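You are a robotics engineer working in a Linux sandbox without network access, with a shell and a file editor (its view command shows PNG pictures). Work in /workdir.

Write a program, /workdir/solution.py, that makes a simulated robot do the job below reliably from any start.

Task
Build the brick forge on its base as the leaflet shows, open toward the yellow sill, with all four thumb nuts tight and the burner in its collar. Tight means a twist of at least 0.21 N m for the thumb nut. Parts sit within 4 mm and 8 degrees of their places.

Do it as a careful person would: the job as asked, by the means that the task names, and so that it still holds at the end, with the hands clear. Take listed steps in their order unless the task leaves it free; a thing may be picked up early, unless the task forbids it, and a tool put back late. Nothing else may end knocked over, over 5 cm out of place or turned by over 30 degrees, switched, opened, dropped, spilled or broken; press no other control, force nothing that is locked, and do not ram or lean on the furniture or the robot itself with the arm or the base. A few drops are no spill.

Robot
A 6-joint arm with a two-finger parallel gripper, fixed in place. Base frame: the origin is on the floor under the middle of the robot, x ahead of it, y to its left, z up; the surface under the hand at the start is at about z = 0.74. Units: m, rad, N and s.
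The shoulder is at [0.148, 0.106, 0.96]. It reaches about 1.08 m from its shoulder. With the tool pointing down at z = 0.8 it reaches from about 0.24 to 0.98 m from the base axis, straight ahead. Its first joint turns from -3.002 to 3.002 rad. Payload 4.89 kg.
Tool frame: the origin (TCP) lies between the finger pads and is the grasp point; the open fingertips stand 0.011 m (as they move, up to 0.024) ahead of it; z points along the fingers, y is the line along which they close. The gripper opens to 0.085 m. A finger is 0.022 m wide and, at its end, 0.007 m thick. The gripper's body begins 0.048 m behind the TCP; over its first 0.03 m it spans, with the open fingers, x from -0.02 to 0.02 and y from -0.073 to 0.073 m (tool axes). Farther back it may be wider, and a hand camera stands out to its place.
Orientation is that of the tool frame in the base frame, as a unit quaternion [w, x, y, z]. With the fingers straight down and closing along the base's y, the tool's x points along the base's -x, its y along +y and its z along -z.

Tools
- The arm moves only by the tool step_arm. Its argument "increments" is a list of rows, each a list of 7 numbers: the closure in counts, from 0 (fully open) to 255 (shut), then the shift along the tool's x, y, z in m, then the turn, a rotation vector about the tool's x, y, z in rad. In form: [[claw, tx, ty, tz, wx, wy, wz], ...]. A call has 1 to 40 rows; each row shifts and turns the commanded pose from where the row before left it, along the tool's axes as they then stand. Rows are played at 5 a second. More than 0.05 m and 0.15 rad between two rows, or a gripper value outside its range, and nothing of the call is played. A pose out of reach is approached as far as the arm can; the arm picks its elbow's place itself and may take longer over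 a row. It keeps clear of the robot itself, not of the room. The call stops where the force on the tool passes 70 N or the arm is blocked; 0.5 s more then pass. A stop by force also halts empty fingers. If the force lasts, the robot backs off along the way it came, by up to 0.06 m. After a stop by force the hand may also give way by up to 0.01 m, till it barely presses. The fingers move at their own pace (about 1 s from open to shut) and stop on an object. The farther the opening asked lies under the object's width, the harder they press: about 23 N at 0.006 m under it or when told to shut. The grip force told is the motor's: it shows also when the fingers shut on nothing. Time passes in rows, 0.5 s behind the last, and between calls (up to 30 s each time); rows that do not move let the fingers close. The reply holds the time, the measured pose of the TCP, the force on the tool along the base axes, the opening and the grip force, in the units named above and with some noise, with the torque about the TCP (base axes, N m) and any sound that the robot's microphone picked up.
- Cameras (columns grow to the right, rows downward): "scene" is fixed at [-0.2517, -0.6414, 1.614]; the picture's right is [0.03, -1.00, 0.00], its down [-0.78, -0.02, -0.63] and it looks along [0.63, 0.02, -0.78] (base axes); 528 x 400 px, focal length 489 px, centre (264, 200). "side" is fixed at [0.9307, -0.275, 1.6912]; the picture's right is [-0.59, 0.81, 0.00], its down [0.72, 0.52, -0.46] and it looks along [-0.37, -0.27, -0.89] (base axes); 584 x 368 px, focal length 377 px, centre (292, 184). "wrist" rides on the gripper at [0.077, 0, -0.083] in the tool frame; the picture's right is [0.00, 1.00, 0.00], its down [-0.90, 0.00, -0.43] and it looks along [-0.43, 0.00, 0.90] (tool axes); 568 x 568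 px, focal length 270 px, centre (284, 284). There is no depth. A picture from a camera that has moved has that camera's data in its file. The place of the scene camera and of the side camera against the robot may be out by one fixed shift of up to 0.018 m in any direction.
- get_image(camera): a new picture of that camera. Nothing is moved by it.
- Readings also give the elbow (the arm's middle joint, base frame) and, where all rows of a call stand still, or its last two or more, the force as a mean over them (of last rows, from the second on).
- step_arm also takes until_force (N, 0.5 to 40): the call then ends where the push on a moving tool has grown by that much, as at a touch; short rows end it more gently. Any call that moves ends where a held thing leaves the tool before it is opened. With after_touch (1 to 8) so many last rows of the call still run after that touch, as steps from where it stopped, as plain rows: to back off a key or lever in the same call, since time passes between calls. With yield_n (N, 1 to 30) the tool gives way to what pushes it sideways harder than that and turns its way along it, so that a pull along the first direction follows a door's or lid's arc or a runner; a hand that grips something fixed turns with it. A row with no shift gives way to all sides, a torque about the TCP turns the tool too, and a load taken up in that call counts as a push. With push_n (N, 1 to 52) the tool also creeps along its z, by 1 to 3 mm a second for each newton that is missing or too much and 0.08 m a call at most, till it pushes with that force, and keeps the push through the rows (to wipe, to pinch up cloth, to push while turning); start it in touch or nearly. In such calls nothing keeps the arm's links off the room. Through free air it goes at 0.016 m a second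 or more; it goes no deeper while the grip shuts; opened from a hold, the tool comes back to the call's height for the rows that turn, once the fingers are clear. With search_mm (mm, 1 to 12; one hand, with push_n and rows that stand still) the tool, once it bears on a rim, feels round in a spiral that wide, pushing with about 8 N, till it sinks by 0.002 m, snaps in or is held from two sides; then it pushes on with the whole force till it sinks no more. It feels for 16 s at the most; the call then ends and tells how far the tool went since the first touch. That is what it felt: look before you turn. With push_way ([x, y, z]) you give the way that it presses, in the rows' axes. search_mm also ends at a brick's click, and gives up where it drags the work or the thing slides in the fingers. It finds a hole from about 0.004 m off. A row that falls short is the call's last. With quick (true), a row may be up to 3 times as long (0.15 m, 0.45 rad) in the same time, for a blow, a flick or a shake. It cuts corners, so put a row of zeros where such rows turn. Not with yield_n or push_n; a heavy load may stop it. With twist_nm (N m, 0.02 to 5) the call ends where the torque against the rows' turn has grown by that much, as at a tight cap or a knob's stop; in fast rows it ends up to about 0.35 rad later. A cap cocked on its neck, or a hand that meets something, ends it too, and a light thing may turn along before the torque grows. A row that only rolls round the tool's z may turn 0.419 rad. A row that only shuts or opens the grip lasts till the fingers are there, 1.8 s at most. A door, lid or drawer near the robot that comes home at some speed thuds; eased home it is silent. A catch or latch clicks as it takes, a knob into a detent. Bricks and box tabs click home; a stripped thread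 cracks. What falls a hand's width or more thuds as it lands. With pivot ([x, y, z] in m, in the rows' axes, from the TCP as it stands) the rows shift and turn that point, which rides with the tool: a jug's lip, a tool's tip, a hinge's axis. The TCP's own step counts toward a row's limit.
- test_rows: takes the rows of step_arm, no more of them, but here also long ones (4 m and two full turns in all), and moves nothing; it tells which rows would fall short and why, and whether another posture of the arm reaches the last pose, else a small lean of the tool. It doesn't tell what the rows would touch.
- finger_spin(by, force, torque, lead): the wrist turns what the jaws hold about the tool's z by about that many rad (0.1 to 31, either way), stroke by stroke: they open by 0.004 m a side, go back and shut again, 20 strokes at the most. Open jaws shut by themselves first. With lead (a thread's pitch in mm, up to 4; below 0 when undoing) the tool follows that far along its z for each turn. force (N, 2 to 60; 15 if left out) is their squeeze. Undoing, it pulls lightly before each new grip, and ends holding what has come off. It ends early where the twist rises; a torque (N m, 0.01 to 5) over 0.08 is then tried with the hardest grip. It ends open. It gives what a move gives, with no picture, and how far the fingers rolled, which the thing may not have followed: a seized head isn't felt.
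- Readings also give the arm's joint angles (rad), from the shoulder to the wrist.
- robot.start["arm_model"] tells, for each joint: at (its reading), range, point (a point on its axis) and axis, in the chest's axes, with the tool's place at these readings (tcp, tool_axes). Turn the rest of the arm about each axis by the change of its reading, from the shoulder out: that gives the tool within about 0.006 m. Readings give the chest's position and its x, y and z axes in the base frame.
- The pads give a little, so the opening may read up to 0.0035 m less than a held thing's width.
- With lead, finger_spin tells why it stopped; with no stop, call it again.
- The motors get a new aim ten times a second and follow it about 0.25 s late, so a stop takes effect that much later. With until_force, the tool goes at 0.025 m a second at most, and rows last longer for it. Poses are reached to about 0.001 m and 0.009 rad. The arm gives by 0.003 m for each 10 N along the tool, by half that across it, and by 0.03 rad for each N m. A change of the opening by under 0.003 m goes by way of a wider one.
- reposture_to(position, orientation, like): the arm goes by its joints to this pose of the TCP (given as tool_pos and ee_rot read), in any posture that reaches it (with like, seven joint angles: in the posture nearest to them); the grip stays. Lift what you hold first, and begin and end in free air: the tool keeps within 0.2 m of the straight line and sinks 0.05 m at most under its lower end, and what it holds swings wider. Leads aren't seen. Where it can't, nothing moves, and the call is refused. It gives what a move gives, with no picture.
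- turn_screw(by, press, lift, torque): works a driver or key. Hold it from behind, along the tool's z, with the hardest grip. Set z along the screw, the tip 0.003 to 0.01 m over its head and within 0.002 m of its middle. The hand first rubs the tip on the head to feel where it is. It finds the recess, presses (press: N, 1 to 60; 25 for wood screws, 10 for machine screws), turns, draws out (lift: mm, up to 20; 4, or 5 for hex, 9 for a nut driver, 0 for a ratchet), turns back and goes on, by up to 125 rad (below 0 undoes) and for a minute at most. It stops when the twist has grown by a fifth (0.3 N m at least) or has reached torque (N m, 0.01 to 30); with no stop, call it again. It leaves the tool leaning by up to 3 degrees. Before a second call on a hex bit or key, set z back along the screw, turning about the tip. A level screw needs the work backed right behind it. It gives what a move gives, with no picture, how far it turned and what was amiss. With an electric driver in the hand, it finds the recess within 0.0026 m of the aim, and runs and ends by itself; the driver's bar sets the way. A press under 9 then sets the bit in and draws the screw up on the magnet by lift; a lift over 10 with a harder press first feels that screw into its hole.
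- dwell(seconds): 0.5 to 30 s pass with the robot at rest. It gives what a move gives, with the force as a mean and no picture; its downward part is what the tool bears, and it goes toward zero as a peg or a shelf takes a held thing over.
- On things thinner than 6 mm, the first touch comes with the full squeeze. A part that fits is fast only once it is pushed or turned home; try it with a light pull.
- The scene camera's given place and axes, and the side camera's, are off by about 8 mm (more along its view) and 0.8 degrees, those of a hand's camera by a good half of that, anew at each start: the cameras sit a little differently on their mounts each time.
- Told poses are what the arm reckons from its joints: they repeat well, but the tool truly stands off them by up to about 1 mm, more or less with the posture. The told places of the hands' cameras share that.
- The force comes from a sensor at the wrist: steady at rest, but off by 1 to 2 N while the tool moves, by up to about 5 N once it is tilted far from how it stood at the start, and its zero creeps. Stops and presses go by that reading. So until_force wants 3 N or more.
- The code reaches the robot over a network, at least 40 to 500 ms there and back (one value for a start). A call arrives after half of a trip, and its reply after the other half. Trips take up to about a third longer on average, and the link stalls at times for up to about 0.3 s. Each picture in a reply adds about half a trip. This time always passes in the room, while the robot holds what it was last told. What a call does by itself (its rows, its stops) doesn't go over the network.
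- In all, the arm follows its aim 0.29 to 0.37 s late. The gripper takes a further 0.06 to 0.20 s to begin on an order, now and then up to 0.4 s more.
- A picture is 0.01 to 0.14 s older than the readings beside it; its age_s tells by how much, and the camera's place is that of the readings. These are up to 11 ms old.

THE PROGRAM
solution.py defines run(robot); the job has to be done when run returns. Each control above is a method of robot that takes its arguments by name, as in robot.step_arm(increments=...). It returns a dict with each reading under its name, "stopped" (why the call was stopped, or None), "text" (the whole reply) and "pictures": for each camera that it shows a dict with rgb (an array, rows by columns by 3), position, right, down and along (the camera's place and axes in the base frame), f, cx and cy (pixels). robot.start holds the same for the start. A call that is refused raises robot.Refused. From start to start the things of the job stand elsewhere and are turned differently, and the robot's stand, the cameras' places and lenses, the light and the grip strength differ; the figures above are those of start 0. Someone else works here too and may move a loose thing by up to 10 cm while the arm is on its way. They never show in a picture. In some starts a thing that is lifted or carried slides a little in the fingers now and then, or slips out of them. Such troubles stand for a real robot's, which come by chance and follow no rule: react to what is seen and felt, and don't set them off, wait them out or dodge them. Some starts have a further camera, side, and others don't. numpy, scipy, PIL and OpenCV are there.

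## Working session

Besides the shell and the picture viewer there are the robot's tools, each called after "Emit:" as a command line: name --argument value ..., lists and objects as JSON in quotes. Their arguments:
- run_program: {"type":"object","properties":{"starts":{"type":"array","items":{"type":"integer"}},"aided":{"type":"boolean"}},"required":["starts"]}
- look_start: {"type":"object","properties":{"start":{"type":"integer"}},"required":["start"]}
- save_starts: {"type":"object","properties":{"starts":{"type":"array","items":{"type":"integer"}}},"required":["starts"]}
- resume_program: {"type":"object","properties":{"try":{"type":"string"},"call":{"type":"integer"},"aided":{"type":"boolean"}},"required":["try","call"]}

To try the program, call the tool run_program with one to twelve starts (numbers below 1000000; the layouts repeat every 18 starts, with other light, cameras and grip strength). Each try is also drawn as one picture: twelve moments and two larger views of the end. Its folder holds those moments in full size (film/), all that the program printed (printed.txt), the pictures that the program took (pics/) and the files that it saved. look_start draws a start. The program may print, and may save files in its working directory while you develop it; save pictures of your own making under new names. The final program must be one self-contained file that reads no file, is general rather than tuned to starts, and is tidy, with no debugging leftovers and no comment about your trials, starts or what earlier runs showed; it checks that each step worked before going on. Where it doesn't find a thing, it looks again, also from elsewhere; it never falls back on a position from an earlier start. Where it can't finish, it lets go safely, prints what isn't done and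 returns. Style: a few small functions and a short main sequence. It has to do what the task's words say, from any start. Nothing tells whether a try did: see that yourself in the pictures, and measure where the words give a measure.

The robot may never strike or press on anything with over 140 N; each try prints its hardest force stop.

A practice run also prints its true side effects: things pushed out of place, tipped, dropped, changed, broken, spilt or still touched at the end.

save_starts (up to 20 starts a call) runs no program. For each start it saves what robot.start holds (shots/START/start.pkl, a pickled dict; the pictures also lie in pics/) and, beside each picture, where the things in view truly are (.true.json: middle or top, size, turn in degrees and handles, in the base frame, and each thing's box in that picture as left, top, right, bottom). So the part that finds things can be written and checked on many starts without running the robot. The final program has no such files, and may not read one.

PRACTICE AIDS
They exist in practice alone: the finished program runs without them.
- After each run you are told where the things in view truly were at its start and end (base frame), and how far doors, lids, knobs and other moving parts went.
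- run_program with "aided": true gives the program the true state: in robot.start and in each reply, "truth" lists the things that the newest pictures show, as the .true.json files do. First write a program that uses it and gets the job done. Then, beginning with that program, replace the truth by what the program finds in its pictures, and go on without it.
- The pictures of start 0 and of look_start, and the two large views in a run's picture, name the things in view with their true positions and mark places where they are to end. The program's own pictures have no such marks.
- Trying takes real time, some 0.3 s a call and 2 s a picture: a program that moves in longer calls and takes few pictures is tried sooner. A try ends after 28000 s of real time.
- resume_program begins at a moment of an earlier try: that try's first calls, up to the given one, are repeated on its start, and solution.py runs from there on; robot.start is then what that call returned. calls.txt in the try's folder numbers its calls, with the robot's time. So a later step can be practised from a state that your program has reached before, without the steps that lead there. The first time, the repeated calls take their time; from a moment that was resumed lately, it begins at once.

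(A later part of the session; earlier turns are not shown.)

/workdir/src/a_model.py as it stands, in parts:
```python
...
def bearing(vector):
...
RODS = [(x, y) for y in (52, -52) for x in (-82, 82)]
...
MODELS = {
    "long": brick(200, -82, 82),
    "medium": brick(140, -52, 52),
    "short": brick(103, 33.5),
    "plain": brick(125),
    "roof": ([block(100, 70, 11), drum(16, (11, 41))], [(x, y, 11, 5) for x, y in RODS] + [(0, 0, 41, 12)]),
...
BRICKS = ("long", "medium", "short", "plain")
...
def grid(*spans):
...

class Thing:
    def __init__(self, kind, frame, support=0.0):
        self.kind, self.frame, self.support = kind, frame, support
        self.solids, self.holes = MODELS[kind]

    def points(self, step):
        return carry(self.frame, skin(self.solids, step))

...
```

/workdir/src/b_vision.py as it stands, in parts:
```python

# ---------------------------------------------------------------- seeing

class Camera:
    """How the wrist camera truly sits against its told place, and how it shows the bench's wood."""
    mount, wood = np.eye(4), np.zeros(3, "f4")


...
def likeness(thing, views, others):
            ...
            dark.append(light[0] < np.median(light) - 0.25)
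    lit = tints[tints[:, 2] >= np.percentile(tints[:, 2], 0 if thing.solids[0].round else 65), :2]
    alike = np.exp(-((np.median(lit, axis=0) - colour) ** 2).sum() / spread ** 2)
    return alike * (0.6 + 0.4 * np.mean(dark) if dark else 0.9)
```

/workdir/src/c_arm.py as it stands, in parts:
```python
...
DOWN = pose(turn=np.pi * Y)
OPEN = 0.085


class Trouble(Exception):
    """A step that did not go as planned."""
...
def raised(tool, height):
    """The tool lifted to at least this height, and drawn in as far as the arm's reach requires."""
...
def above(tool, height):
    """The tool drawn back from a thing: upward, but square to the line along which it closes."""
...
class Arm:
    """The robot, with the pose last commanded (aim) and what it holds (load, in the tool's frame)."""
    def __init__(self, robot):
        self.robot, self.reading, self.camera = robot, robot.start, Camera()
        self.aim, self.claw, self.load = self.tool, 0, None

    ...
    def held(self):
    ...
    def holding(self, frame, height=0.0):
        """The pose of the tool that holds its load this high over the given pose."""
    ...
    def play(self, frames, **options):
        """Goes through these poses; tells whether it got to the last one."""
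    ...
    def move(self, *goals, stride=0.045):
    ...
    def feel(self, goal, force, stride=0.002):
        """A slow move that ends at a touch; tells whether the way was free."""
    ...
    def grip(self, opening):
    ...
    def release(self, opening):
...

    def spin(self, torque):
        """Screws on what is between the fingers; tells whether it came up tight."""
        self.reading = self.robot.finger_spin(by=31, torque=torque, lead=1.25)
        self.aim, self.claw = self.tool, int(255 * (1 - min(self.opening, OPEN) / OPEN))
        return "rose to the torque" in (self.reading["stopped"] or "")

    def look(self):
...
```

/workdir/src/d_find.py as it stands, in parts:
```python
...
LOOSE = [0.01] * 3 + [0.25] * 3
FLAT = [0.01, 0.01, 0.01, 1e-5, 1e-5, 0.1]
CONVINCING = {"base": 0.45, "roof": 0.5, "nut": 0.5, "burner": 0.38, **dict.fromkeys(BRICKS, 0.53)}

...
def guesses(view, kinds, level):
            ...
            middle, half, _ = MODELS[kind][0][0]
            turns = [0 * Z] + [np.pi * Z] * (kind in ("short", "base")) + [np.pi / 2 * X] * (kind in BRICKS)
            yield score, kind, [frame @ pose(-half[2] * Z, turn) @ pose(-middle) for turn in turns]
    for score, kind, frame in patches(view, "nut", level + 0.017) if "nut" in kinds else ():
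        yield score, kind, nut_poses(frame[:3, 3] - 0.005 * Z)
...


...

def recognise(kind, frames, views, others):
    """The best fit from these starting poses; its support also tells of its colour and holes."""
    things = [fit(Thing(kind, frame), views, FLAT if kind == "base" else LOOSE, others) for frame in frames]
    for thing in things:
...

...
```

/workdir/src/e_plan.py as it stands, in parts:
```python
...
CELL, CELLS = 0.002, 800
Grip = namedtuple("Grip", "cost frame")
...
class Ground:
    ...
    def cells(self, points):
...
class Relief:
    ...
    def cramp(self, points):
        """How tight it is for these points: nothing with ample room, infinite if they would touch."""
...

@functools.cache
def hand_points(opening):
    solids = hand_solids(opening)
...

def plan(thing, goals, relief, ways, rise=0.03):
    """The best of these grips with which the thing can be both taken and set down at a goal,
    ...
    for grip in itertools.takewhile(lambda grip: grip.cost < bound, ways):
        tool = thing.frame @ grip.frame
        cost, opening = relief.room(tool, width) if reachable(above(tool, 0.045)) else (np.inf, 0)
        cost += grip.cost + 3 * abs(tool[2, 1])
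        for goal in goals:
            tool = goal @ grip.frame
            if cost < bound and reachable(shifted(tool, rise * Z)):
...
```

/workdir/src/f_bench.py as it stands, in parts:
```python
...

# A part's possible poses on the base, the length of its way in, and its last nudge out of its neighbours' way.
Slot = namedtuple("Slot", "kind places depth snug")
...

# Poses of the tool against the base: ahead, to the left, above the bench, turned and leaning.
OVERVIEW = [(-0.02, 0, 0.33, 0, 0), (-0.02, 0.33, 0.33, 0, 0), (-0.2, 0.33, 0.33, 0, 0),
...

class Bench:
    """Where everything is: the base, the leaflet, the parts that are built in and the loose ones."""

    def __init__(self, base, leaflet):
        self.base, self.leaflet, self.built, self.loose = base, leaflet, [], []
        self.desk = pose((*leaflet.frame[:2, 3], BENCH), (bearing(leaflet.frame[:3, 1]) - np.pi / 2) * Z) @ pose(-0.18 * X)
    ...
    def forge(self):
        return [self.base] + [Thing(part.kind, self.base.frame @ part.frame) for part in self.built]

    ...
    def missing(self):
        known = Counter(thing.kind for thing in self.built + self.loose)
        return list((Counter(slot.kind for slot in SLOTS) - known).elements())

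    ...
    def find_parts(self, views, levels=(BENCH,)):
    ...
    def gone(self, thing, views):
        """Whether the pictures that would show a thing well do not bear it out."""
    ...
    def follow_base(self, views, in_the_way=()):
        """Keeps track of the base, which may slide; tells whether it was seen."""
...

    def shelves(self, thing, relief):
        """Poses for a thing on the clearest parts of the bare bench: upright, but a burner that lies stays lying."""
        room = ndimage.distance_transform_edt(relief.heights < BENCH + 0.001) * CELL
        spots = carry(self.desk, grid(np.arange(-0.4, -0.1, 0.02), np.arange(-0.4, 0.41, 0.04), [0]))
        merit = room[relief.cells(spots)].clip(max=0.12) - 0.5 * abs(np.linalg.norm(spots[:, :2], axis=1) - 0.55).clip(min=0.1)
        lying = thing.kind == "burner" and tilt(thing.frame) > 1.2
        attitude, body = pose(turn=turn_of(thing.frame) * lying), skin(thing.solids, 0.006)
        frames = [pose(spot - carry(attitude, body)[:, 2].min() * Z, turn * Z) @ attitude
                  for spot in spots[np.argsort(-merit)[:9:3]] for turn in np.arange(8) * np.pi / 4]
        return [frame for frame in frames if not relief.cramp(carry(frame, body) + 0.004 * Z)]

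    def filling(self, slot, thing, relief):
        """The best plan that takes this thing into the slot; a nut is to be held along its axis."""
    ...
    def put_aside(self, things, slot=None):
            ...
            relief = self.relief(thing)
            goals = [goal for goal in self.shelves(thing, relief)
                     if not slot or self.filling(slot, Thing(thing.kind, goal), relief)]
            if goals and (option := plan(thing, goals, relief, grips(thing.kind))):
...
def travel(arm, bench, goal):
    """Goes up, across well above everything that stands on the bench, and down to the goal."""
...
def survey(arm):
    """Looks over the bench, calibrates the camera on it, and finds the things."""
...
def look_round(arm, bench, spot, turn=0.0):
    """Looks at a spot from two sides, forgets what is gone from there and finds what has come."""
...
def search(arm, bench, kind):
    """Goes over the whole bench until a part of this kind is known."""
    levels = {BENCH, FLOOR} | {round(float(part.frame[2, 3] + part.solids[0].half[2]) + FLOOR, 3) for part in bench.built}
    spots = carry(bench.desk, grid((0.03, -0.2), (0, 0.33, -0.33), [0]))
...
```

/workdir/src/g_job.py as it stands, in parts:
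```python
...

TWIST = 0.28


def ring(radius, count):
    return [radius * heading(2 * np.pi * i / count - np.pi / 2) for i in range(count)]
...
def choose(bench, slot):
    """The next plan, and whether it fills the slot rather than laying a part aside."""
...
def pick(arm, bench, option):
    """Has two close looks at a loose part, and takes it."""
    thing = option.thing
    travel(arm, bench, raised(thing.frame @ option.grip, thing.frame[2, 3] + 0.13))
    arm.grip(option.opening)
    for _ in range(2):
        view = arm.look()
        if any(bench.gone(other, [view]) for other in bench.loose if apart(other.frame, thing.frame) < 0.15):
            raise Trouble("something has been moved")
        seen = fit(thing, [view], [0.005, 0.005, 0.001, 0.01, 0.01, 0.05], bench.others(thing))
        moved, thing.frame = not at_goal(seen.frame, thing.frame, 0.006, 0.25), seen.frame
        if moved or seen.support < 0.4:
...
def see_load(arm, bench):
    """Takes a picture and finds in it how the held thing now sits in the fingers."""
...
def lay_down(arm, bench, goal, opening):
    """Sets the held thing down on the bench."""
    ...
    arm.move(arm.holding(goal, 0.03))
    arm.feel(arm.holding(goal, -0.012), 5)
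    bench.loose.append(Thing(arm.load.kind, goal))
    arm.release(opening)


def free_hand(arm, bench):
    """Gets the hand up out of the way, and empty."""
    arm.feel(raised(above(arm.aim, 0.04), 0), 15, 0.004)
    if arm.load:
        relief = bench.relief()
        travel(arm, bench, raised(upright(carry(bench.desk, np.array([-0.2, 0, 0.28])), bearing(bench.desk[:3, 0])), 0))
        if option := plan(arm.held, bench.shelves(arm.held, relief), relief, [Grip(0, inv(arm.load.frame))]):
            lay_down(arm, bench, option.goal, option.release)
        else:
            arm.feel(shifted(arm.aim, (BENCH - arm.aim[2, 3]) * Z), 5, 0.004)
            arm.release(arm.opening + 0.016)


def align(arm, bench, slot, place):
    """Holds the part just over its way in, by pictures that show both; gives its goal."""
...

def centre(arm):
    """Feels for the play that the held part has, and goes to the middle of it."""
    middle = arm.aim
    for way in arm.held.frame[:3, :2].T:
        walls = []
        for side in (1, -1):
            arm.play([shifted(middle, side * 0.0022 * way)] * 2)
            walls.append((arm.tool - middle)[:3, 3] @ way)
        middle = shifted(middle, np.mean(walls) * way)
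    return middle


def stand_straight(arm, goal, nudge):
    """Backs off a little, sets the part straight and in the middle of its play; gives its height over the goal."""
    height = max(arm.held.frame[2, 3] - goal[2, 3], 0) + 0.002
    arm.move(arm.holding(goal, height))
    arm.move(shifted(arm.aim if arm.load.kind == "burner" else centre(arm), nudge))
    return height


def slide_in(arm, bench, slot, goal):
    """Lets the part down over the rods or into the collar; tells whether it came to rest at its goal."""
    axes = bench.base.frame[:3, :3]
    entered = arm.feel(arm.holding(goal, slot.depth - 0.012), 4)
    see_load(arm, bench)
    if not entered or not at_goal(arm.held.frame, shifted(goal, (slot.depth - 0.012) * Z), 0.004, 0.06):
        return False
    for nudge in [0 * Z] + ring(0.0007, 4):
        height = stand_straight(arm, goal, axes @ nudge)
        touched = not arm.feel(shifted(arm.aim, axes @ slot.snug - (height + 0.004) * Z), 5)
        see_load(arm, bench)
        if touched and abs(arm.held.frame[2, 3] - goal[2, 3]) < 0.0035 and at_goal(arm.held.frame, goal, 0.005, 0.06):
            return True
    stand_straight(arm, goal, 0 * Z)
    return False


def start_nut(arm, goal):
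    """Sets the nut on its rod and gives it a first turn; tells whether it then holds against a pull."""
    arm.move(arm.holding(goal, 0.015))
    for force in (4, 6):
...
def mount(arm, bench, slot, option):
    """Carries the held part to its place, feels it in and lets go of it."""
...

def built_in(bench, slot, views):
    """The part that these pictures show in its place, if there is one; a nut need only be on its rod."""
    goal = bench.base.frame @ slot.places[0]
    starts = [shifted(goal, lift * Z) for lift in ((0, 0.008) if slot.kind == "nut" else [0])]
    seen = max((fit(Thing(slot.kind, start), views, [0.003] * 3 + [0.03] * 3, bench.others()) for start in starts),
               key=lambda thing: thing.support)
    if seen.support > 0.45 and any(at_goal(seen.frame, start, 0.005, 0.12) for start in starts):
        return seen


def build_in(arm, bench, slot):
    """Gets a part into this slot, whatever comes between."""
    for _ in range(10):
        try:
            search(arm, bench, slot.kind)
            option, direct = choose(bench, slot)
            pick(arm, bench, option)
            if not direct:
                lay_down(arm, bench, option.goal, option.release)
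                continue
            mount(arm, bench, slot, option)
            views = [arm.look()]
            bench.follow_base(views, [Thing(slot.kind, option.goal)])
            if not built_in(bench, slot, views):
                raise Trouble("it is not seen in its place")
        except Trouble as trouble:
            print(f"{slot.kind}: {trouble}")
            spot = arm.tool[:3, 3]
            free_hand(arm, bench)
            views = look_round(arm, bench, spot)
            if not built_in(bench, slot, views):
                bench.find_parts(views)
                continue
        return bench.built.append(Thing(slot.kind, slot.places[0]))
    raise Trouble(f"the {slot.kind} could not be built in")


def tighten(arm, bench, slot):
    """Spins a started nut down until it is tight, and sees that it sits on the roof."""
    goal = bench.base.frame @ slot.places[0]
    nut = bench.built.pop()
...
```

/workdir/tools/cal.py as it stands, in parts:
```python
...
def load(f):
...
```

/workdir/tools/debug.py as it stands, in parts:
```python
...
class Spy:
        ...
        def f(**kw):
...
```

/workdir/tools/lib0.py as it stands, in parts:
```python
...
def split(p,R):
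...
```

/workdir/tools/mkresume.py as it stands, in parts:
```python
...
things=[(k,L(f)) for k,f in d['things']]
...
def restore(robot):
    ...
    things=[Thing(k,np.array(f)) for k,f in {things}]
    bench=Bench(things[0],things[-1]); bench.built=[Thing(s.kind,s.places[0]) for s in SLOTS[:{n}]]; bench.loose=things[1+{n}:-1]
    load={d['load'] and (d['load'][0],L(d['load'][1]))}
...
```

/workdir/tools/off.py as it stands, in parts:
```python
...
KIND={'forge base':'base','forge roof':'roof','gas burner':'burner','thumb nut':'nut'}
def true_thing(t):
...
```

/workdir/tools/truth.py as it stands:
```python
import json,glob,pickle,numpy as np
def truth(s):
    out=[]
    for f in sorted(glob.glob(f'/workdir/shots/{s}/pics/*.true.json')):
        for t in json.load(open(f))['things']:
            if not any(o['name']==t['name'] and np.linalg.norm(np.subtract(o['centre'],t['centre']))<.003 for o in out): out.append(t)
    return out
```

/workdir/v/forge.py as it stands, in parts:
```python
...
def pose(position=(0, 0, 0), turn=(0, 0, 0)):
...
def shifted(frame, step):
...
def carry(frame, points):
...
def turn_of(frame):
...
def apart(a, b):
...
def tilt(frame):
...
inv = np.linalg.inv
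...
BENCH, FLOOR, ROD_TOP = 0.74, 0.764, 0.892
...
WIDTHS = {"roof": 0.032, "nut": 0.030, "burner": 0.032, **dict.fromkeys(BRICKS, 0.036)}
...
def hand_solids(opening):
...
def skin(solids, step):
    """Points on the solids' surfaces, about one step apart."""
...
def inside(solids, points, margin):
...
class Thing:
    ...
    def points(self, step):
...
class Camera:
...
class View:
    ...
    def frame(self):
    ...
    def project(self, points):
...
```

```bash
cd /workdir
cat >> tools/off.py <<'E'
def loadv(run,n):
    d=pickle.load(open(f'/workdir/runs/{run}/v{n}.pkl','rb')); cam=Camera(); cam.mount,cam.wood=d['mount'],d['wood']; T=d['told']
    v=View(dict(rgb=cv2.imdecode(d['rgb'],1),f=d['f'],cx=284,cy=284,position=T[:3,3],right=T[:3,0],down=T[:3,1],along=T[:3,2]),d['tool'],d['opening'],cam)
    v.d=d; v.n=n; v.things=[Thing(k,f) for k,f in d['things'] or []]; return v
def viewnums(run): return sorted(int(os.path.basename(f)[1:-4]) for f in glob.glob(f'/workdir/runs/{run}/v*.pkl'))
def bench_of(v):
    b=Bench(v.things[0],v.things[-1]); n=0
    while n<15 and 1+n<len(v.things)-1 and apart(v.things[1+n].frame,b.base.frame@SLOTS[n].places[0])<1e-5: n+=1
    b.built=[Thing(s.kind,s.places[0]) for s in SLOTS[:n]]; b.loose=v.things[1+n:-1]; return b
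E
cat > tools/t16.py <<'E'
from off import *
for run in sys.argv[1:]:
    pos,neg={}, {}
    for n in viewnums(run):
        v=loadv(run,n)
        if not v.things or v.d['load']: continue
        b=bench_of(v); k=len(b.built)
        if run.endswith('20') and k>=9: continue
        for j in (k-1,k):
            if not 0<=j<15: continue
            s=SLOTS[j]; b.built=[Thing(s_.kind,s_.places[0]) for s_ in SLOTS[:j]]; goal=b.base.frame@s.places[0]
            g=Thing(s.kind,goal)
            if v.shows(g.points(.01),b.others()).mean()<.5: continue
            there=j<k or any(KIND.get(t['name'],t['name'].split()[0])==s.kind and np.linalg.norm(t['centre']-goal[:3,3])<.02 for t in v.d['truth'])
            starts=[shifted(goal,l*Z) for l in ((0,.008) if s.kind=='nut' else [0])]
            seen=max((fit(Thing(s.kind,st),[v],[.003]*3+[.03]*3,b.others()) for st in starts),key=lambda t:t.support)
            ok=any(at_goal(seen.frame,st,.005,.12) for st in starts)
            (pos if there else neg).setdefault(j,[]).append(f"{seen.support*100:.0f}/{seen.support*likeness(seen,[v],b.others())*100:.0f}{'' if ok else 'x'}{'' if v.tool[2,3]<1.03 else '^'}")
    print(run)
    for j in range(15):
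        if j in pos or j in neg: print(' ',j,SLOTS[j].kind,'POS',*pos.get(j,[])[:9],' NEG',*sorted(neg.get(j,[]),reverse=True)[:5])
E
cd tools && time python3 t16.py 017_start18 017_start19 017_start20 017_start21
```

```text
017_start18
  0 long POS 98/88 94/83 99/85^ 91/73x^ 80/69  NEG
  1 short POS 97/78  NEG 30/4^ 25/3^ 19/2
  2 short POS 94/82 97/86  NEG
  3 medium POS 99/84 90/68^ 96/81^ 90/79^ 93/75^ 96/81^ 93/77^ 98/78^ 95/73^  NEG
  4 medium POS  NEG 61/12^ 59/16^ 49/12^ 44/6^ 43/6^
017_start19
  0 long POS 97/86  NEG 31/19
  1 short POS 95/85  NEG 18/2 12/1
  2 short POS 99/87 100/85  NEG
  3 medium POS 97/87 98/88  NEG
  4 medium POS 97/87 86/76  NEG
  5 plain POS 94/84 64/8x  NEG
  6 long POS 100/88 99/87  NEG
  7 short POS 99/86  NEG
  8 short POS 99/87 21/5  NEG
  9 roof POS 88/81 87/74  NEG
  10 nut POS 91/90  NEG
  11 nut POS 74/73  NEG
  12 nut POS 83/81  NEG
  13 nut POS 73/73 89/68  NEG
  14 burner POS 75/66  NEG
017_start20
  0 long POS 100/89 84/75  NEG
  1 short POS 99/89  NEG 47/7
  2 short POS 96/86 97/87  NEG
  3 medium POS 100/89  NEG
  4 medium POS 96/86  NEG
  5 plain POS 99/88 62/10x  NEG
  6 long POS 100/90 90/39  NEG
  7 short POS 93/83  NEG
  8 short POS  NEG 44/10^
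017_start21
  0 long POS 97/85  NEG
  1 short POS 95/84 91/77  NEG
  2 short POS 97/84 94/80  NEG
  3 medium POS 97/86 94/82  NEG
  4 medium POS 93/83  NEG
  5 plain POS 90/81 65/8x  NEG
  6 long POS 99/86  NEG
  7 short POS 97/84  NEG
  8 short POS 95/82 95/83^ 99/87^ 97/85^ 99/86^ 98/85^ 100/88^ 20/6  NEG
  9 roof POS 95/91 81/61  NEG 64/12x^ 60/12x^ 59/18x^ 56/9x^ 55/9x^
  10 nut POS 94/92  NEG
  11 nut POS 75/74 82/68  NEG
  12 nut POS 85/79  NEG
  13 nut POS 84/83 90/88  NEG
  14 burner POS 73/59  NEG
real	0m14.816s
user	0m27.199s
sys	0m0.796s
```

```bash
cd /workdir/tools && cat > t17.py <<'E'
from off import *
from PIL import Image
run='017_start18'; N=viewnums(run); last=loadv(run,N[12]); cam=last.camera
V=[loadv(run,n) for n in N[:7]]
for v in V: v.camera=cam
c=np.array([.886,-.423,.762]); ims=[]
for v in V:
    u=v.project(c[None])[0]
    H=[(round(float(s),2),k,np.round(f[0][:3,3]*1000)) for s,k,f in guesses(v,['medium'],BENCH) if np.linalg.norm(f[0][:3,3]-c)<.05]
    print(v.n,u,v.eye,H)
    if v.shows(c[None])[0]: ims.append(cv2.resize(cv2.getRectSubPix(v.rgb,(140,140),tuple(map(float,u))),None,fx=3,fy=3,interpolation=cv2.INTER_CUBIC))
for r in (0,.38,-.38,np.pi/2):
    t=recognise('medium',[pose(c,np.radians(-46)*Z)@pose(turn=r*X)],V,[]); print(r,t.support,t.frame[:3,3],np.degrees(tilt(t.frame)),likeness(t,V,[]))
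Image.fromarray(np.hstack(ims)).save('/workdir/v/a.png')
E
python3 t17.py
```

```text
2 [451.0569 328.4646] [ 0.3969 -0.4002  1.2384] []
4 [540.1742 296.6428] [ 0.4456 -0.582   1.1481] [(0.36, 'medium', array([ 875., -405.,  760.])), (0.35, 'medium', array([ 869., -441.,  760.])), (0.61, 'medium', array([ 862., -433.,  760.]))]
6 [337.9661 295.7651] [ 0.6764 -0.3455  1.1488] [(0.45, 'medium', array([ 879., -426.,  760.])), (0.52, 'medium', array([ 881., -427.,  760.])), (0.49, 'medium', array([ 880., -424.,  760.])), (0.56, 'medium', array([ 883., -423.,  760.])), (0.55, 'medium', array([ 870., -413.,  760.])), (0.49, 'medium', array([ 880., -425.,  760.])), (0.38, 'medium', array([ 874., -421.,  760.])), (0.36, 'medium', array([ 865., -416.,  760.]))]
8 [330.0088 379.111 ] [ 0.5455 -0.2201  1.1475] [(0.37, 'medium', array([ 879., -425.,  760.])), (0.42, 'medium', array([ 876., -426.,  760.])), (0.44, 'medium', array([ 882., -426.,  760.])), (0.37, 'medium', array([ 867., -403.,  760.])), (0.53, 'medium', array([ 884., -424.,  760.])), (0.4, 'medium', array([ 882., -425.,  760.])), (0.43, 'medium', array([ 863., -409.,  760.])), (0.39, 'medium', array([ 866., -409.,  760.])), (0.35, 'medium', array([ 866., -417.,  760.]))]
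10 [504.329  377.9369] [ 0.3155 -0.4557  1.1486] []
12 [674.078  378.2187] [ 0.0865 -0.6932  1.1482] []
14 [710.8988 316.5559] [ 0.2038 -0.7695  1.1483] []
0 0.733613290299497 [ 0.8859 -0.4213  0.7611] 22.037254743187564 0.9766162388721396
0.38 0.2856061951430252 [ 0.8866 -0.4214  0.7599] 57.60456684307372 0.5706139651320911
-0.38 0.7371485085980646 [ 0.8859 -0.4213  0.7611] 22.080852375207968 0.9760815069840358
1.5707963267948966 0.28981106081113595 [ 0.8858 -0.4213  0.7611] 61.41460883622225 0.5740290296009641
```

View /workdir/v/a.png

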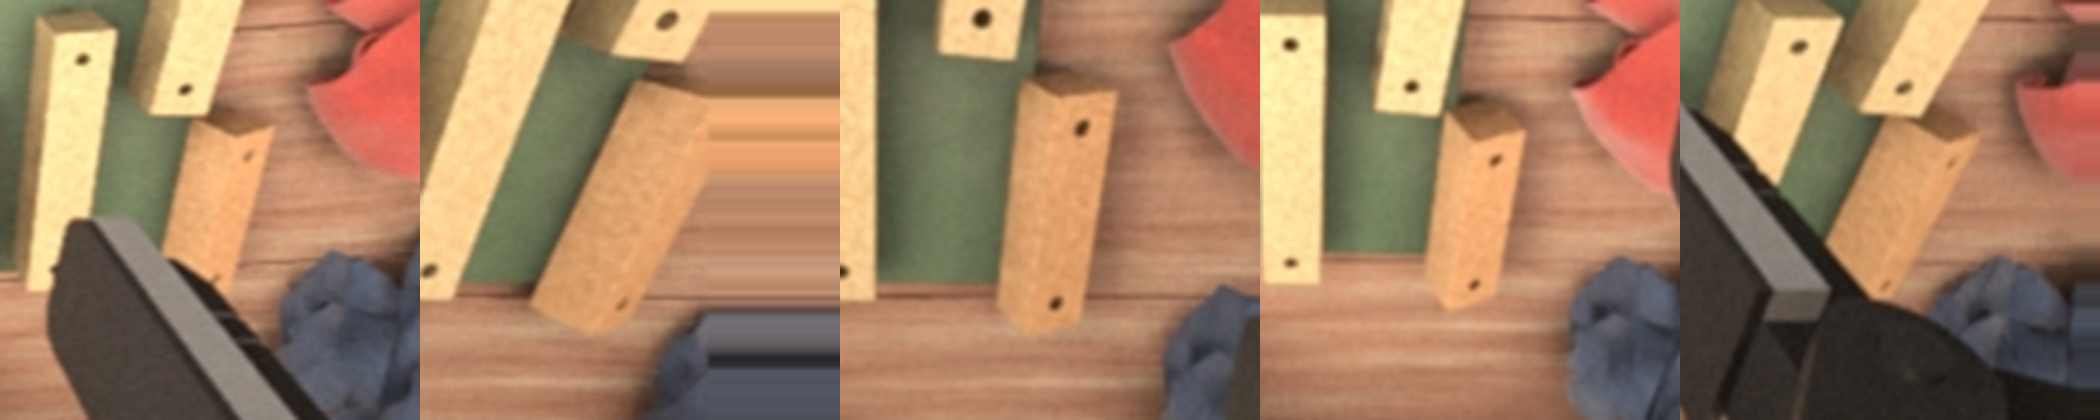

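```bash
cd /workdir && python3 - <<'E'
import re
def sub(f,a,b):
    s=open(f).read(); assert s.count(a)==1,(f,a,s.count(a)); open(f,'w').write(s.replace(a,b))
sub('src/a_model.py','''        self.solids, self.holes = MODELS[kind]

    def points''','''        self.solids, self.holes = MODELS[kind]
        self.tried = []

    def points''')
sub('src/a_model.py','''class Thing:
''','''class Thing:
    """A thing at its pose, with how well the pictures bear it out and the grips that have been tried on it."""

''')
sub('src/b_vision.py','''    lit = tints[tints[:, 2] >= np.percentile(tints[:, 2], 0 if thing.solids[0].round else 65), :2]
    alike = np.exp(-((np.median(lit, axis=0) - colour) ** 2).sum() / spread ** 2)
''','''    lit = tints[tints[:, 2] >= np.percentile(tints[:, 2], 0 if thing.solids[0].round else 65)]
    coloured = lit[lit[:, 2] + views[0].camera.wood[2] < GLARE, :2]
    alike = np.exp(-((np.median(coloured, axis=0) - colour) ** 2).sum() / spread ** 2) if 2 * len(coloured) > len(lit) else 0.85
''')
sub('src/b_vision.py','''class Camera:''','''GLARE = np.log(244)


class Camera:''')
sub('src/b_vision.py','''# ---------------------------------------------------------------- seeing

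''','''
# ---------------------------------------------------------------- seeing

''')
sub('src/d_find.py','''            turns = [0 * Z] + [np.pi * Z] * (kind in ("short", "base")) + [np.pi / 2 * X] * (kind in BRICKS)
            yield score, kind, [frame @ pose(-half[2] * Z, turn) @ pose(-middle) for turn in turns]
''','''            turns, rolls = (0, np.pi) if kind in ("short", "base") else [0], ROLLS if kind in BRICKS else [0]
            yield score, kind, [frame @ pose(-half[2] * Z, turn * Z) @ pose(-middle, roll * X) for turn, roll in grid(turns, rolls)]
''')
sub('src/d_find.py','''CONVINCING =''','''ROLLS = (0, -0.4, 0.4, np.pi / 2)
CONVINCING =''')
sub('src/c_arm.py','''    def spin(self, torque):
        """Screws on what is between the fingers; tells whether it came up tight."""
        self.reading = self.robot.finger_spin(by=31, torque=torque, lead=1.25)
        self.aim, self.claw = self.tool, int(255 * (1 - min(self.opening, OPEN) / OPEN))
        return "rose to the torque" in (self.reading["stopped"] or "")
''','''    def wriggle(self):
        """Presses lightly downward and feels round for a way past a ledge."""
        self.play([self.aim] * 2, push_n=6, search_mm=2, push_way=(-self.aim[2, :3]).tolist())
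        self.aim = self.tool

    def spin(self):
        """Screws on what is between the fingers; tells whether it came up tight.
        Where the fingers slip on a nut that sinks no more, it asks for less twist."""
        for _ in range(8):
            self.reading = self.robot.finger_spin(by=31, torque=self.twist, lead=1.25)
            sunk = self.aim[2, 3] - self.tool[2, 3]
            self.aim, self.claw = self.tool, int(255 * (1 - min(self.opening, OPEN) / OPEN))
            if "rose to the torque" in (self.reading["stopped"] or ""):
                return True
            if sunk < 0.0008:
                if self.twist == LEAST_TWIST:
                    break
                self.twist = max(self.twist - 0.035, LEAST_TWIST)
        return False
''')
sub('src/c_arm.py','''OPEN = 0.085
''','''OPEN = 0.085
TWIST, LEAST_TWIST = 0.30, 0.235
''')
sub('src/c_arm.py','''self.aim, self.claw, self.load = self.tool, 0, None''','''self.aim, self.claw, self.load, self.twist = self.tool, 0, None, TWIST''')
sub('src/g_job.py','''TWIST = 0.28


''','''
''')
sub('src/g_job.py','''    thing = option.thing
    travel(arm, bench, raised(thing.frame @ option.grip, thing.frame[2, 3] + 0.13))
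    arm.grip(option.opening)
    for _ in range(2):
        view = arm.look()
        if any(bench.gone(other, [view]) for other in bench.loose if apart(other.frame, thing.frame) < 0.15):
''','''    thing = option.thing
    watched = [other for other in bench.loose if apart(other.frame, thing.frame) < 0.15 and not thing.tried]
    thing.tried.append(option.grip)
    travel(arm, bench, raised(thing.frame @ option.grip, thing.frame[2, 3] + 0.13))
    arm.grip(option.opening)
    for _ in range(2):
        view = arm.look()
        if any(bench.gone(other, [view]) for other in watched):
''')
sub('src/g_job.py','''    arm.feel(arm.holding(goal, -0.012), 5)
    bench.loose.append(Thing(arm.load.kind, goal))
''','''    arm.feel(arm.holding(goal, -0.012), 5)
''')
s=open('src/g_job.py').read()
a,b=s.index('def centre(arm):'),s.index('def start_nut')
s=s[:a]+'''def centre(arm):
    """Feels for the play that the held part has, and goes to the middle of it."""
    middle = arm.aim
    for way in arm.held.frame[:3, :2].T:
        walls = []
        for side in (1, -1):
            arm.play([shifted(middle, side * 0.0022 * way)] * 2)
            walls.append((arm.tool - middle)[:3, 3] @ way)
        middle = shifted(middle, np.mean(walls) * way)
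    arm.move(middle)


def stand_straight(arm, goal):
    """Backs off a little, sets the part straight and in the middle of its play; gives its height over the goal."""
    height = max(arm.held.frame[2, 3] - goal[2, 3], 0) + 0.002
    arm.move(arm.holding(goal, height))
    if arm.load.kind != "burner":
        centre(arm)
    return height


def slide_in(arm, bench, slot, goal):
    """Lets the part down over the rods or into the collar; tells whether it came to rest at its goal."""
    entered = arm.feel(arm.holding(goal, slot.depth - 0.012), 4)
    see_load(arm, bench)
    if not entered or not at_goal(arm.held.frame, shifted(goal, (slot.depth - 0.012) * Z), 0.004, 0.06):
        return False
    for _ in range(5):
        height = stand_straight(arm, goal)
        if not arm.feel(shifted(arm.aim, bench.base.frame[:3, :3] @ slot.snug - (height + 0.004) * Z), 5):
            see_load(arm, bench)
            if abs(arm.held.frame[2, 3] - goal[2, 3]) < 0.0035 and at_goal(arm.held.frame, goal, 0.005, 0.06):
                return True
            arm.wriggle()
        see_load(arm, bench)
    stand_straight(arm, goal)
    return False


'''+s[b:]
a=s.index('def built_in(')
s=s[:a]+'''def built_in(bench, slot, views):
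    """The part that these pictures show in its place, if there is one; a nut need only be on its rod."""
    goal = bench.base.frame @ slot.places[0]
    others = [other for other in bench.others() if apart(other.frame, goal) > 0.001]
    starts = [shifted(goal, lift * Z) for lift in ((0, 0.004, 0.008) if slot.kind == "nut" else [0])]
    seen = recognise(slot.kind, starts, views, others, [0.003] * 3 + [0.03] * 3)
    if seen.support > 0.35 and any(at_goal(seen.frame, start, 0.005, 0.12) for start in starts):
        return seen


def build_in(arm, bench, slot):
    """Gets a part into this slot, whatever comes between."""
    for _ in range(14):
        try:
            search(arm, bench, slot.kind)
            option, direct = choose(bench, slot)
            pick(arm, bench, option)
            if direct:
                mount(arm, bench, slot, option)
                views = [arm.look()]
                bench.follow_base(views, [Thing(slot.kind, option.goal)])
                if built_in(bench, slot, views):
                    break
            else:
                lay_down(arm, bench, option.goal, option.release)
        except Trouble as trouble:
            print(f"{slot.kind}: {trouble}")
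            free_hand(arm, bench)
        views = look_round(arm, bench, arm.tool[:3, 3])
        if slot.kind in bench.missing() and built_in(bench, slot, views):
            break
        bench.find_parts(views)
    else:
        raise Trouble(f"the {slot.kind} could not be built in")
    bench.built[slot] = Thing(slot.kind, slot.places[0])


def spin_down(arm, bench, slot):
    """Spins a nut down its rod; tells whether it came up tight and is seen to sit on the roof."""
    goal = bench.base.frame @ slot.places[0]
    tool = grip_at("nut", goal[:3, 3] + 0.0055 * Z, bearing(goal[:3, 3]))
    travel(arm, bench, above(tool, 0.045))
    arm.grip(0.046)
    if seen := built_in(bench, slot, [arm.look()]):
        tool = shifted(tool, (seen.frame - goal)[:3, 3])
        arm.move(above(tool, 0.02))
        arm.feel(tool, 5, 0.004)
        tight = arm.spin()
        arm.release(0.046)
        seen = built_in(bench, slot, [arm.look()])
        return tight and seen and seen.frame[2, 3] < goal[2, 3] + 0.003


def tighten(arm, bench, slot):
    """Gets a nut tight, and puts it on anew if it has left its rod."""
    for _ in range(4):
        with contextlib.suppress(Trouble):
            if spin_down(arm, bench, slot):
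                return
        free_hand(arm, bench)
        if not built_in(bench, slot, look_round(arm, bench, arm.tool[:3, 3])):
            del bench.built[slot]
            build_in(arm, bench, slot)
    raise Trouble("a nut could not be tightened")


def run(robot):
    arm, bench = Arm(robot), None
    try:
        bench = survey(arm)
        for slot in WALLS + [ROOF] + NUTS:
            build_in(arm, bench, slot)
        for slot in 2 * NUTS:
            tighten(arm, bench, slot)
        build_in(arm, bench, BURNER)
        print("The forge is built.")
    except (Trouble, robot.Refused) as trouble:
        left = [slot.kind for slot in SLOTS if not bench or slot not in bench.built]
        print(f"Stopped: {trouble}.  Not built in: {', '.join(left)}.")
    with contextlib.suppress(Trouble, robot.Refused):
        free_hand(arm, bench)
        arm.move(raised(arm.aim, 1.12))
'''
open('src/g_job.py','w').write(s)
sub('src/d_find.py','''def recognise(kind, frames, views, others):''','''def recognise(kind, frames, views, others, slack=LOOSE):''')
sub('src/d_find.py','''FLAT if kind == "base" else LOOSE, others)''','''FLAT if kind == "base" else slack, others)''')
s=open('src/f_bench.py').read()
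a,b=s.index("# A part's possible"),s.index('# Poses of the tool against')
s=s[:a]+'''class Slot:
    """A part's possible poses on the base, the length of its way in, and its last nudge
    out of its neighbours' way (given in mm and degrees)."""

    def __init__(self, kind, position, turns, depth, snug=(0, 0)):
        self.kind, self.depth, self.snug = kind, depth / 1000, np.array([*snug, 0]) / 1000
        self.places = [pose(np.array(position) / 1000, np.radians(turn) * Z) for turn in turns]


def outer_course(z):
    return [Slot("long", (0, 52, z), (0, 180), 144 - z, (0, 0.8))] + [
        Slot("short", (x, -18.5, z), [270], 144 - z, (0, -0.4)) for x in (-82, 82)]


WALLS = [*outer_course(16),
         *[Slot("medium", (side * 82, 0, 48), (90, 270), 96, (side * 0.8, 0)) for side in (-1, 1)],
         Slot("plain", (0, 52, 48), (0, 180), 32),
         *outer_course(80)]
ROOF = Slot("roof", (0, 0, 107), (0, 180), 32)
NUTS = [Slot("nut", (*RODS[corner], 126), range(0, 360, 45), 10) for corner in (0, 3, 1, 2)]
BURNER = Slot("burner", (0, 0, 164), range(0, 360, 30), 45)
SLOTS = [*WALLS, ROOF, *NUTS, BURNER]

'''+s[b:]
s=s.replace('base, leaflet, [], []','base, leaflet, {}, []').replace('for part in self.built]','for part in self.built.values()]')
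s=s.replace('''        known = Counter(thing.kind for thing in self.built + self.loose)
        return list((Counter(slot.kind for slot in SLOTS) - known).elements())''','''        needed = Counter(slot.kind for slot in SLOTS if slot not in self.built)
        return list((needed - Counter(thing.kind for thing in self.loose)).elements())''')
s=s.replace('for part in bench.built}','for part in bench.built.values()}')
open('src/f_bench.py','w').write(s)
E
grep -n "built" src/*.py | grep -v "^src/g_job.*def"
```

```text
src/f_bench.py:35:    """Where everything is: the base, the leaflet, the parts that are built in and the loose ones."""
src/f_bench.py:38:        self.base, self.leaflet, self.built, self.loose = base, leaflet, {}, []
src/f_bench.py:44:        return [self.base] + [Thing(part.kind, self.base.frame @ part.frame) for part in self.built.values()]
src/f_bench.py:53:        needed = Counter(slot.kind for slot in SLOTS if slot not in self.built)
src/f_bench.py:172:    levels = {BENCH, FLOOR} | {round(float(part.frame[2, 3] + part.solids[0].half[2]) + FLOOR, 3) for part in bench.built.values()}
src/g_job.py:15:    if len(bench.built) < 9 and (option := bench.put_aside(bench.hemmed_in())):
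src/g_job.py:96:        if not bench.follow_base([view], [arm.held]) and not bench.built:
src/g_job.py:197:                if built_in(bench, slot, views):
src/g_job.py:205:        if slot.kind in bench.missing() and built_in(bench, slot, views):
src/g_job.py:209:        raise Trouble(f"the {slot.kind} could not be built in")
src/g_job.py:210:    bench.built[slot] = Thing(slot.kind, slot.places[0])
src/g_job.py:219:    if seen := built_in(bench, slot, [arm.look()]):
src/g_job.py:225:        seen = built_in(bench, slot, [arm.look()])
src/g_job.py:236:        if not built_in(bench, slot, look_round(arm, bench, arm.tool[:3, 3])):
src/g_job.py:237:            del bench.built[slot]
src/g_job.py:251:        print("The forge is built.")
src/g_job.py:253:        left = [slot.kind for slot in SLOTS if not bench or slot not in bench.built]
src/g_job.py:254:        print(f"Stopped: {trouble}.  Not built in: {', '.join(left)}.")
```

```bash
cd /workdir && python3 - <<'E'
def sub(f,a,b):
    s=open(f).read(); assert s.count(a)==1,(f,a,s.count(a)); open(f,'w').write(s.replace(a,b))
s=open('src/g_job.py').read()
a,b=s.index('def build_in('),s.index('def spin_down')
s=s[:a]+'''def try_part(arm, bench, slot):
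    """Takes a part to the slot, or one step nearer to that; tells whether it is then seen in its place."""
    search(arm, bench, slot.kind)
    option, direct = choose(bench, slot)
    pick(arm, bench, option)
    if not direct:
        return lay_down(arm, bench, option.goal, option.release)
    mount(arm, bench, slot, option)
    views = [arm.look()]
    bench.follow_base(views, [Thing(slot.kind, option.goal)])
    return built_in(bench, slot, views)


def take_stock(arm, bench, slot):
    """Frees the hand and looks at what has become of things; tells whether the slot is filled."""
    spots = [arm.tool[:3, 3]]
    if arm.load:
        free_hand(arm, bench)
        spots.append(arm.tool[:3, 3])
    views = [view for spot in spots for view in look_round(arm, bench, spot)]
    if built_in(bench, slot, views):
        return True
    bench.find_parts(views)
    return False


def build_in(arm, bench, slot):
    """Gets a part into this slot, whatever comes between."""
    for _ in range(14):
        if attempt(try_part, arm, bench, slot) or attempt(take_stock, arm, bench, slot):
            bench.built[slot] = Thing(slot.kind, slot.places[0])
            return
    raise Trouble(f"the {slot.kind} could not be built in")


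'''+s[b:]
a,b=s.index('def tighten('),s.index('def run(')
s=s[:a]+'''def tighten(arm, bench, slot):
    """Gets a nut tight, and puts it on anew if it has left its rod."""
    for _ in range(4):
        if attempt(spin_down, arm, bench, slot):
            return
        if not built_in(bench, slot, look_round(arm, bench, arm.tool[:3, 3])):
            del bench.built[slot]
            build_in(arm, bench, slot)
    raise Trouble("a nut could not be tightened")


'''+s[b:]
s=s.replace('''def try_part(''','''def attempt(step, arm, bench, slot):
    """What the step gives; after a trouble the hand backs off and nothing is given."""
    try:
        return step(arm, bench, slot)
    except Trouble as trouble:
        print(f"{slot.kind}: {trouble}")
        with contextlib.suppress(Trouble):
            arm.feel(raised(above(arm.aim, 0.04), 0), 15, 0.004)


def try_part(''')
a,b=s.index('def free_hand('),s.index('def align(')
s=s[:a]+'''def free_hand(arm, bench):
    """Sets down whatever is held, on the clear part of the bench."""
    if arm.load:
        relief = bench.relief()
        travel(arm, bench, raised(upright(carry(bench.desk, np.array([-0.2, 0, 0.28])), bearing(bench.desk[:3, 0])), 0))
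        if option := plan(arm.held, bench.shelves(arm.held, relief), relief, [Grip(0, inv(arm.load.frame))]):
            lay_down(arm, bench, option.goal, option.release)
        else:
            arm.feel(shifted(arm.aim, (BENCH - arm.aim[2, 3]) * Z), 5, 0.004)
            arm.release(arm.opening + 0.016)


'''+s[b:]
s=s.replace('''        free_hand(arm, bench)
        arm.move(raised(arm.aim, 1.12))''','''        free_hand(arm, bench)
        arm.move(raised(arm.aim, 1.12))''')
open('src/g_job.py','w').write(s)

s=open('src/e_plan.py').read()
a,b=s.index('@functools.cache\ndef grips'),s.index('def plan(')
s=s[:a]+'''def brick_grips(kind):
    """Across a brick near its middle or else toward an end, also where it lies on its side."""
    for x, z, lean, turn, roll in grid((0, 7, -7, 15, -15, 25, -25, 40, -40, 55, -55), (2, 7, 11), range(-50, 51, 10),
                                       (0, np.pi), (0, -np.pi / 2)):
        if abs(x) / 1000 < MODELS[kind][0][0].half[0] - 0.011:
            frame = grip_at(kind, np.array([x, 0, z]) / 1000, turn, np.radians(lean))
            yield Grip(abs(x) / 6 + z / 3 + abs(lean) / 5, pose(turn=roll * X) @ frame)


def round_grips(kind):
    """Across the round head of a thing, from every side, with the middles of the pads or else nearer their tips."""
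    head, most_lean, holds = {
        "roof": (26, 50, [(0, 0, 0), (2, 0, 6)]), "burner": (35, 90, [(0, 0, 0)]),
        "nut": (2.5, 180, [(0, 0, 3.5), (3, 0, 6.5), (7, 0, 9.5), (9, 4, 8), (9, -4, 8), (12, 7, 9.5), (12, -7, 9.5)])}[kind]
    for (cost, aside, back), lean, turn in itertools.product(holds, range(-most_lean, most_lean + 1, 10), range(0, 360, 15)):
        frame = grip_at(kind, head / 1000 * Z, np.radians(turn), np.radians(lean))
        yield Grip(cost + abs(lean) / 5, frame @ pose(np.array([aside, 0, -back]) / 1000))


@functools.cache
def grips(kind):
    """The ways to hold a thing, as poses of the tool in the thing's frame, the best first."""
    hand, body = hand_solids(WIDTHS[kind] + 0.012), skin(MODELS[kind][0], 0.004)
    ways = brick_grips(kind) if kind in BRICKS else round_grips(kind)
    return sorted((grip for grip in ways if not inside(hand, carry(inv(grip.frame), body), 0.003)), key=lambda grip: grip.cost)


'''+s[b:]
s=s.replace('''        tool = thing.frame @ grip.frame
        cost, opening = relief.room(tool, width) if reachable(above(tool, 0.045)) else (np.inf, 0)
        cost += grip.cost + 3 * abs(tool[2, 1])''','''        tool = thing.frame @ grip.frame
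        if tool[2, 2] > -0.2 or any(grip.frame is old for old in thing.tried) or not reachable(above(tool, 0.045)):
            continue
        cost, opening = relief.room(tool, width)
        cost += grip.cost + 3 * abs(tool[2, 1])''')
open('src/e_plan.py','w').write(s)

s=open('src/f_bench.py').read()
a,b=s.index('    def shelves('),s.index('    def filling(')
s=s[:a]+'''    def shelves(self, thing, relief):
        """Poses for a thing on the clearest parts of the bare bench."""
        room = ndimage.distance_transform_edt(relief.heights < BENCH + 0.001) * CELL
        spots = carry(self.desk, grid(np.arange(-0.4, -0.1, 0.02), np.arange(-0.4, 0.41, 0.04), [0]))
        merit = room[relief.cells(spots)].clip(max=0.12) - 0.5 * abs(np.linalg.norm(spots[:, :2], axis=1) - 0.55).clip(min=0.1)
        body = skin(thing.solids, 0.006)
        frames = [pose(spot - carry(attitude, body)[:, 2].min() * Z, turn * Z) @ attitude
                  for spot in spots[np.argsort(-merit)[:9:3]] for turn in np.arange(8) * np.pi / 4 for attitude in attitudes(thing)]
        return [frame for frame in frames if not relief.cramp(carry(frame, body) + 0.004 * Z)]

'''+s[b:]
s=s.replace('''            goals = [goal for goal in self.shelves(thing, relief)
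                     if not slot or self.filling(slot, Thing(thing.kind, goal), relief)]''','''            goals = [goal for goal in self.shelves(thing, relief)
                     if not slot or overturned(thing) or self.filling(slot, Thing(thing.kind, goal), relief)]''')
s=s.replace('''class Bench:
''','''def overturned(thing):
    return tilt(thing.frame) > (2.1 if thing.kind == "nut" else 0.9 if thing.kind in BRICKS else np.inf)


def attitudes(thing):
    """How a thing is to be set down: upright, but a burner that lies stays lying, an overturned
    nut goes onto its rim, and a brick on its side is rolled just so far that it tips upright."""
    if thing.kind == "burner" and tilt(thing.frame) > 1.2:
        return [pose(turn=turn_of(thing.frame))]
    if overturned(thing):
        return [pose((0, 0, 0), (np.pi / 2 if thing.kind == "nut" else 0.66) * X)]
    return [pose()]


class Bench:
''')
open('src/f_bench.py','w').write(s)
E
cat tools/t13.py tools/t14.py
```

```text
from off import *
from PIL import Image
for s in map(int,sys.argv[1:]):
    t0=time.time(); V=views_of(s); cam=V[0].camera; keep=cam.mount,cam.wood; T=true_things(s)
    cam.mount,cam.wood=np.eye(4),wood_colour(V[:1]); b=discover(['base'],V[:1]); cam.mount,cam.wood=keep
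    msg=[f'{x.support:.2f} d{apart(x.frame,T[0].frame)*1000:.0f} {np.degrees(turn_of(inv(x.frame)@T[0].frame)[2]):.0f}' for x in b]
    base=discover(['base'],V[:7])[0]; outward, yaw = bearing(base.frame[:3, 3]), bearing(base.frame[:3, 0])
    desk = pose((*base.frame[:2, 3], BENCH), (outward + wrap(4 * (yaw - outward)) / 4) * Z)
    bench=Bench(fit(base,V,FLAT),find_leaflet(desk,V[:7])); bench.find_parts(V[:7])
    pickle.dump(bench,open(f'/workdir/v/bench{s}.pkl','wb'))
    r=inv(bench.desk)@bench.leaflet.frame
    print(s,round(time.time()-t0),'first',msg,'base',(bench.base.frame-T[0].frame)[:3,3]*1000,'leaflet',round(bench.leaflet.support,2),r[:3,3],round(np.degrees(bearing(bench.desk[:3,0]))),'missing',bench.missing(),'false',[t.kind for t in bench.loose if not any(apart(t.frame,o.frame)<.008 and o.kind==t.kind for o in T)],flush=True)
from off import *
from PIL import Image
ln=lambda T:np.degrees(np.pi-tilt(T))
def txt(o): return f'{o.thing.kind[:3]}{o.cost:.0f}'+(f'/{ln(o.thing.frame@o.grip):.0f},{ln(o.goal@o.grip):.0f}' if ln(o.thing.frame@o.grip)+ln(o.goal@o.grip)>15 else '')
for s in map(int,sys.argv[1:]):
    old=pickle.load(open(f'/workdir/v/bench{s}.pkl','rb')); t0=time.time(); out=[]
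    bench=Bench(old.base,old.leaflet); bench.loose=old.loose; bench.ground.note(views_of(s)[:7],bench.others())
    H=bench.relief().heights; im=cv2.applyColorMap((np.sqrt((H-BENCH).clip(0,.3)/.3)*255).astype('u1'),cv2.COLORMAP_TURBO)[::-1,::-1,::-1]
    M=cv2.getRotationMatrix2D((400,400),-np.degrees(bearing(bench.desk[:3,0])),1); Image.fromarray(cv2.warpAffine(np.ascontiguousarray(im),M,(800,800),flags=0)[230:660,70:730]).save(f'/workdir/v/relief{s}.png')
    for sl in SLOTS:
        for k in range(5):
            try: o,direct=choose(bench,sl)
            except Trouble as e: out.append(f'{sl.kind} XXX {e}'); break
            bench.loose.remove(o.thing)
            out.append(f'{"" if direct else "STAGE "}'+txt(o))
            if direct: break
            bench.loose.append(Thing(o.thing.kind,o.goal))
        bench.built.append(Thing(sl.kind,sl.places[0]))
    print(s,round(time.time()-t0),' '.join(out),flush=True)
```

```bash
cd /workdir/tools && sed -i 's/bench.built.append(Thing(sl.kind,sl.places\[0\]))/bench.built[sl]=Thing(sl.kind,sl.places[0])/' t14.py && sed -i 's/b.built=\[Thing(s.kind,s.places\[0\]) for s in SLOTS\[:n\]\]/b.built={s:Thing(s.kind,s.places[0]) for s in SLOTS[:n]}/' off.py && sed -i 's/bench.built=\[Thing(s.kind,s.places\[0\]) for s in SLOTS\[:{n}\]\]/bench.built={{s:Thing(s.kind,s.places[0]) for s in SLOTS[:{n}]}}/' mkresume.py && cat > t18.py <<'E'
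# survey of debug runs, offline
from off import *
for run in sys.argv[1:]:
    N=viewnums(run); later=next(v for v in (loadv(run,n) for n in N[10:]) if v.things); V=[loadv(run,n) for n in N if n<later.n][-11:]
    for v in V: v.camera=later.camera
    t0=time.time(); b=Bench(later.things[0],later.things[-1]); b.find_parts(V[:7]); T=[true_thing(t) for v in V for t in v.d['truth'] if 'leaf' not in t['name']]
    print(run,round(time.time()-t0),'missing',b.missing(),'false',[t.kind for t in b.loose if not any(apart(t.frame,o.frame)<.008 and o.kind==t.kind and abs(np.degrees(tilt(t.frame))-o.tilt)<8 for o in T)],'low',[(t.kind,round(t.support,2)) for t in b.loose if t.support<.65],flush=True)
E
export OMP_NUM_THREADS=1 OPENBLAS_NUM_THREADS=1; (python3 t18.py 017_start18 017_start19 017_start20 017_start21; python3 t13.py 0 1 2 3 4 5 6) > ../v/a.txt 2>&1 & python3 t13.py 7 8 9 10 11 12 13 14 15 16 17 > ../v/b.txt 2>&1; wait; cut -c1-250 ../v/a.txt ../v/b.txt
```

```text
017_start18 30 missing [] false [] low [('burner', np.float64(0.52))]
017_start19 16 missing [] false [] low [('burner', np.float64(0.63))]
017_start20 21 missing [] false [] low [('nut', np.float64(0.59)), ('burner', np.float64(0.58))]
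017_start21 28 missing [] false [] low [('burner', np.float64(0.51))]
0 25 first ['0.82 d6 0'] base [ 0.157   0.7597 -0.7489] leaflet 0.97 [0.18   0.     0.0039] -45 missing [] false []
1 30 first ['0.72 d3 -0'] base [0.438  0.6026 0.2976] leaflet 0.9 [0.18   0.     0.0043] -45 missing [] false []
2 28 first ['0.79 d5 -0'] base [-0.214  -0.4357  0.522 ] leaflet 0.96 [ 0.18   -0.      0.0052] -44 missing [] false []
3 36 first ['0.76 d11 -0'] base [0.463  0.053  0.0805] leaflet 0.95 [0.18   0.     0.0034] 0 missing [] false []
4 25 first ['0.78 d5 0'] base [ 0.7787 -0.0066 -0.3393] leaflet 0.92 [0.18   0.     0.0039] -45 missing [] false []
5 26 first ['0.78 d10 -1'] base [-0.2329  0.4951 -0.526 ] leaflet 0.93 [0.18   0.     0.0044] -45 missing [] false []
6 27 first ['0.76 d9 0'] base [1.0516 1.0805 0.1519] leaflet 0.97 [ 0.18   -0.      0.0055] -47 missing [] false []
7 41 first ['0.64 d8 0'] base [-1.7583  0.3216 -0.7476] leaflet 0.93 [ 0.18  -0.     0.004] -45 missing [] false []
8 41 first ['0.68 d14 -0'] base [-0.2903  0.3156  1.0539] leaflet 0.91 [ 0.18   -0.      0.0052] 0 missing [] false []
9 24 first ['0.79 d5 1'] base [-0.1107 -0.9265 -1.5967] leaflet 0.92 [ 0.18   -0.      0.0021] -45 missing [] false []
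10 30 first ['0.60 d3 -0'] base [-0.839  -0.1981 -0.4616] leaflet 0.94 [0.18   0.     0.0043] -44 missing [] false []
11 26 first ['0.78 d6 -0'] base [ 0.5341  0.7219 -0.8531] leaflet 0.93 [0.18   0.     0.0033] 0 missing [] false []
12 26 first ['0.76 d8 0'] base [-1.9866  0.4045  0.2603] leaflet 0.95 [0.18   0.     0.0028] -47 missing [] false []
13 25 first ['0.78 d5 0'] base [-0.1971 -0.3603 -0.4254] leaflet 0.95 [0.18   0.     0.0041] -43 missing [] false []
14 23 first ['0.81 d13 0'] base [-0.5846 -0.1966 -0.4199] leaflet 0.93 [0.18   0.     0.0047] -45 missing [] false []
15 24 first ['0.66 d5 0'] base [-1.3728 -0.4124 -0.591 ] leaflet 0.9 [ 0.18   -0.      0.0035] -45 missing [] false []
16 28 first ['0.78 d7 0'] base [-0.7344  0.219  -0.0605] leaflet 0.97 [0.18   0.     0.0042] -44 missing [] false []
17 70 first ['0.74 d9 -0'] base [ 0.3    -0.7743  0.2189] leaflet 0.94 [0.18   0.     0.0053] 0 missing [] false []
```

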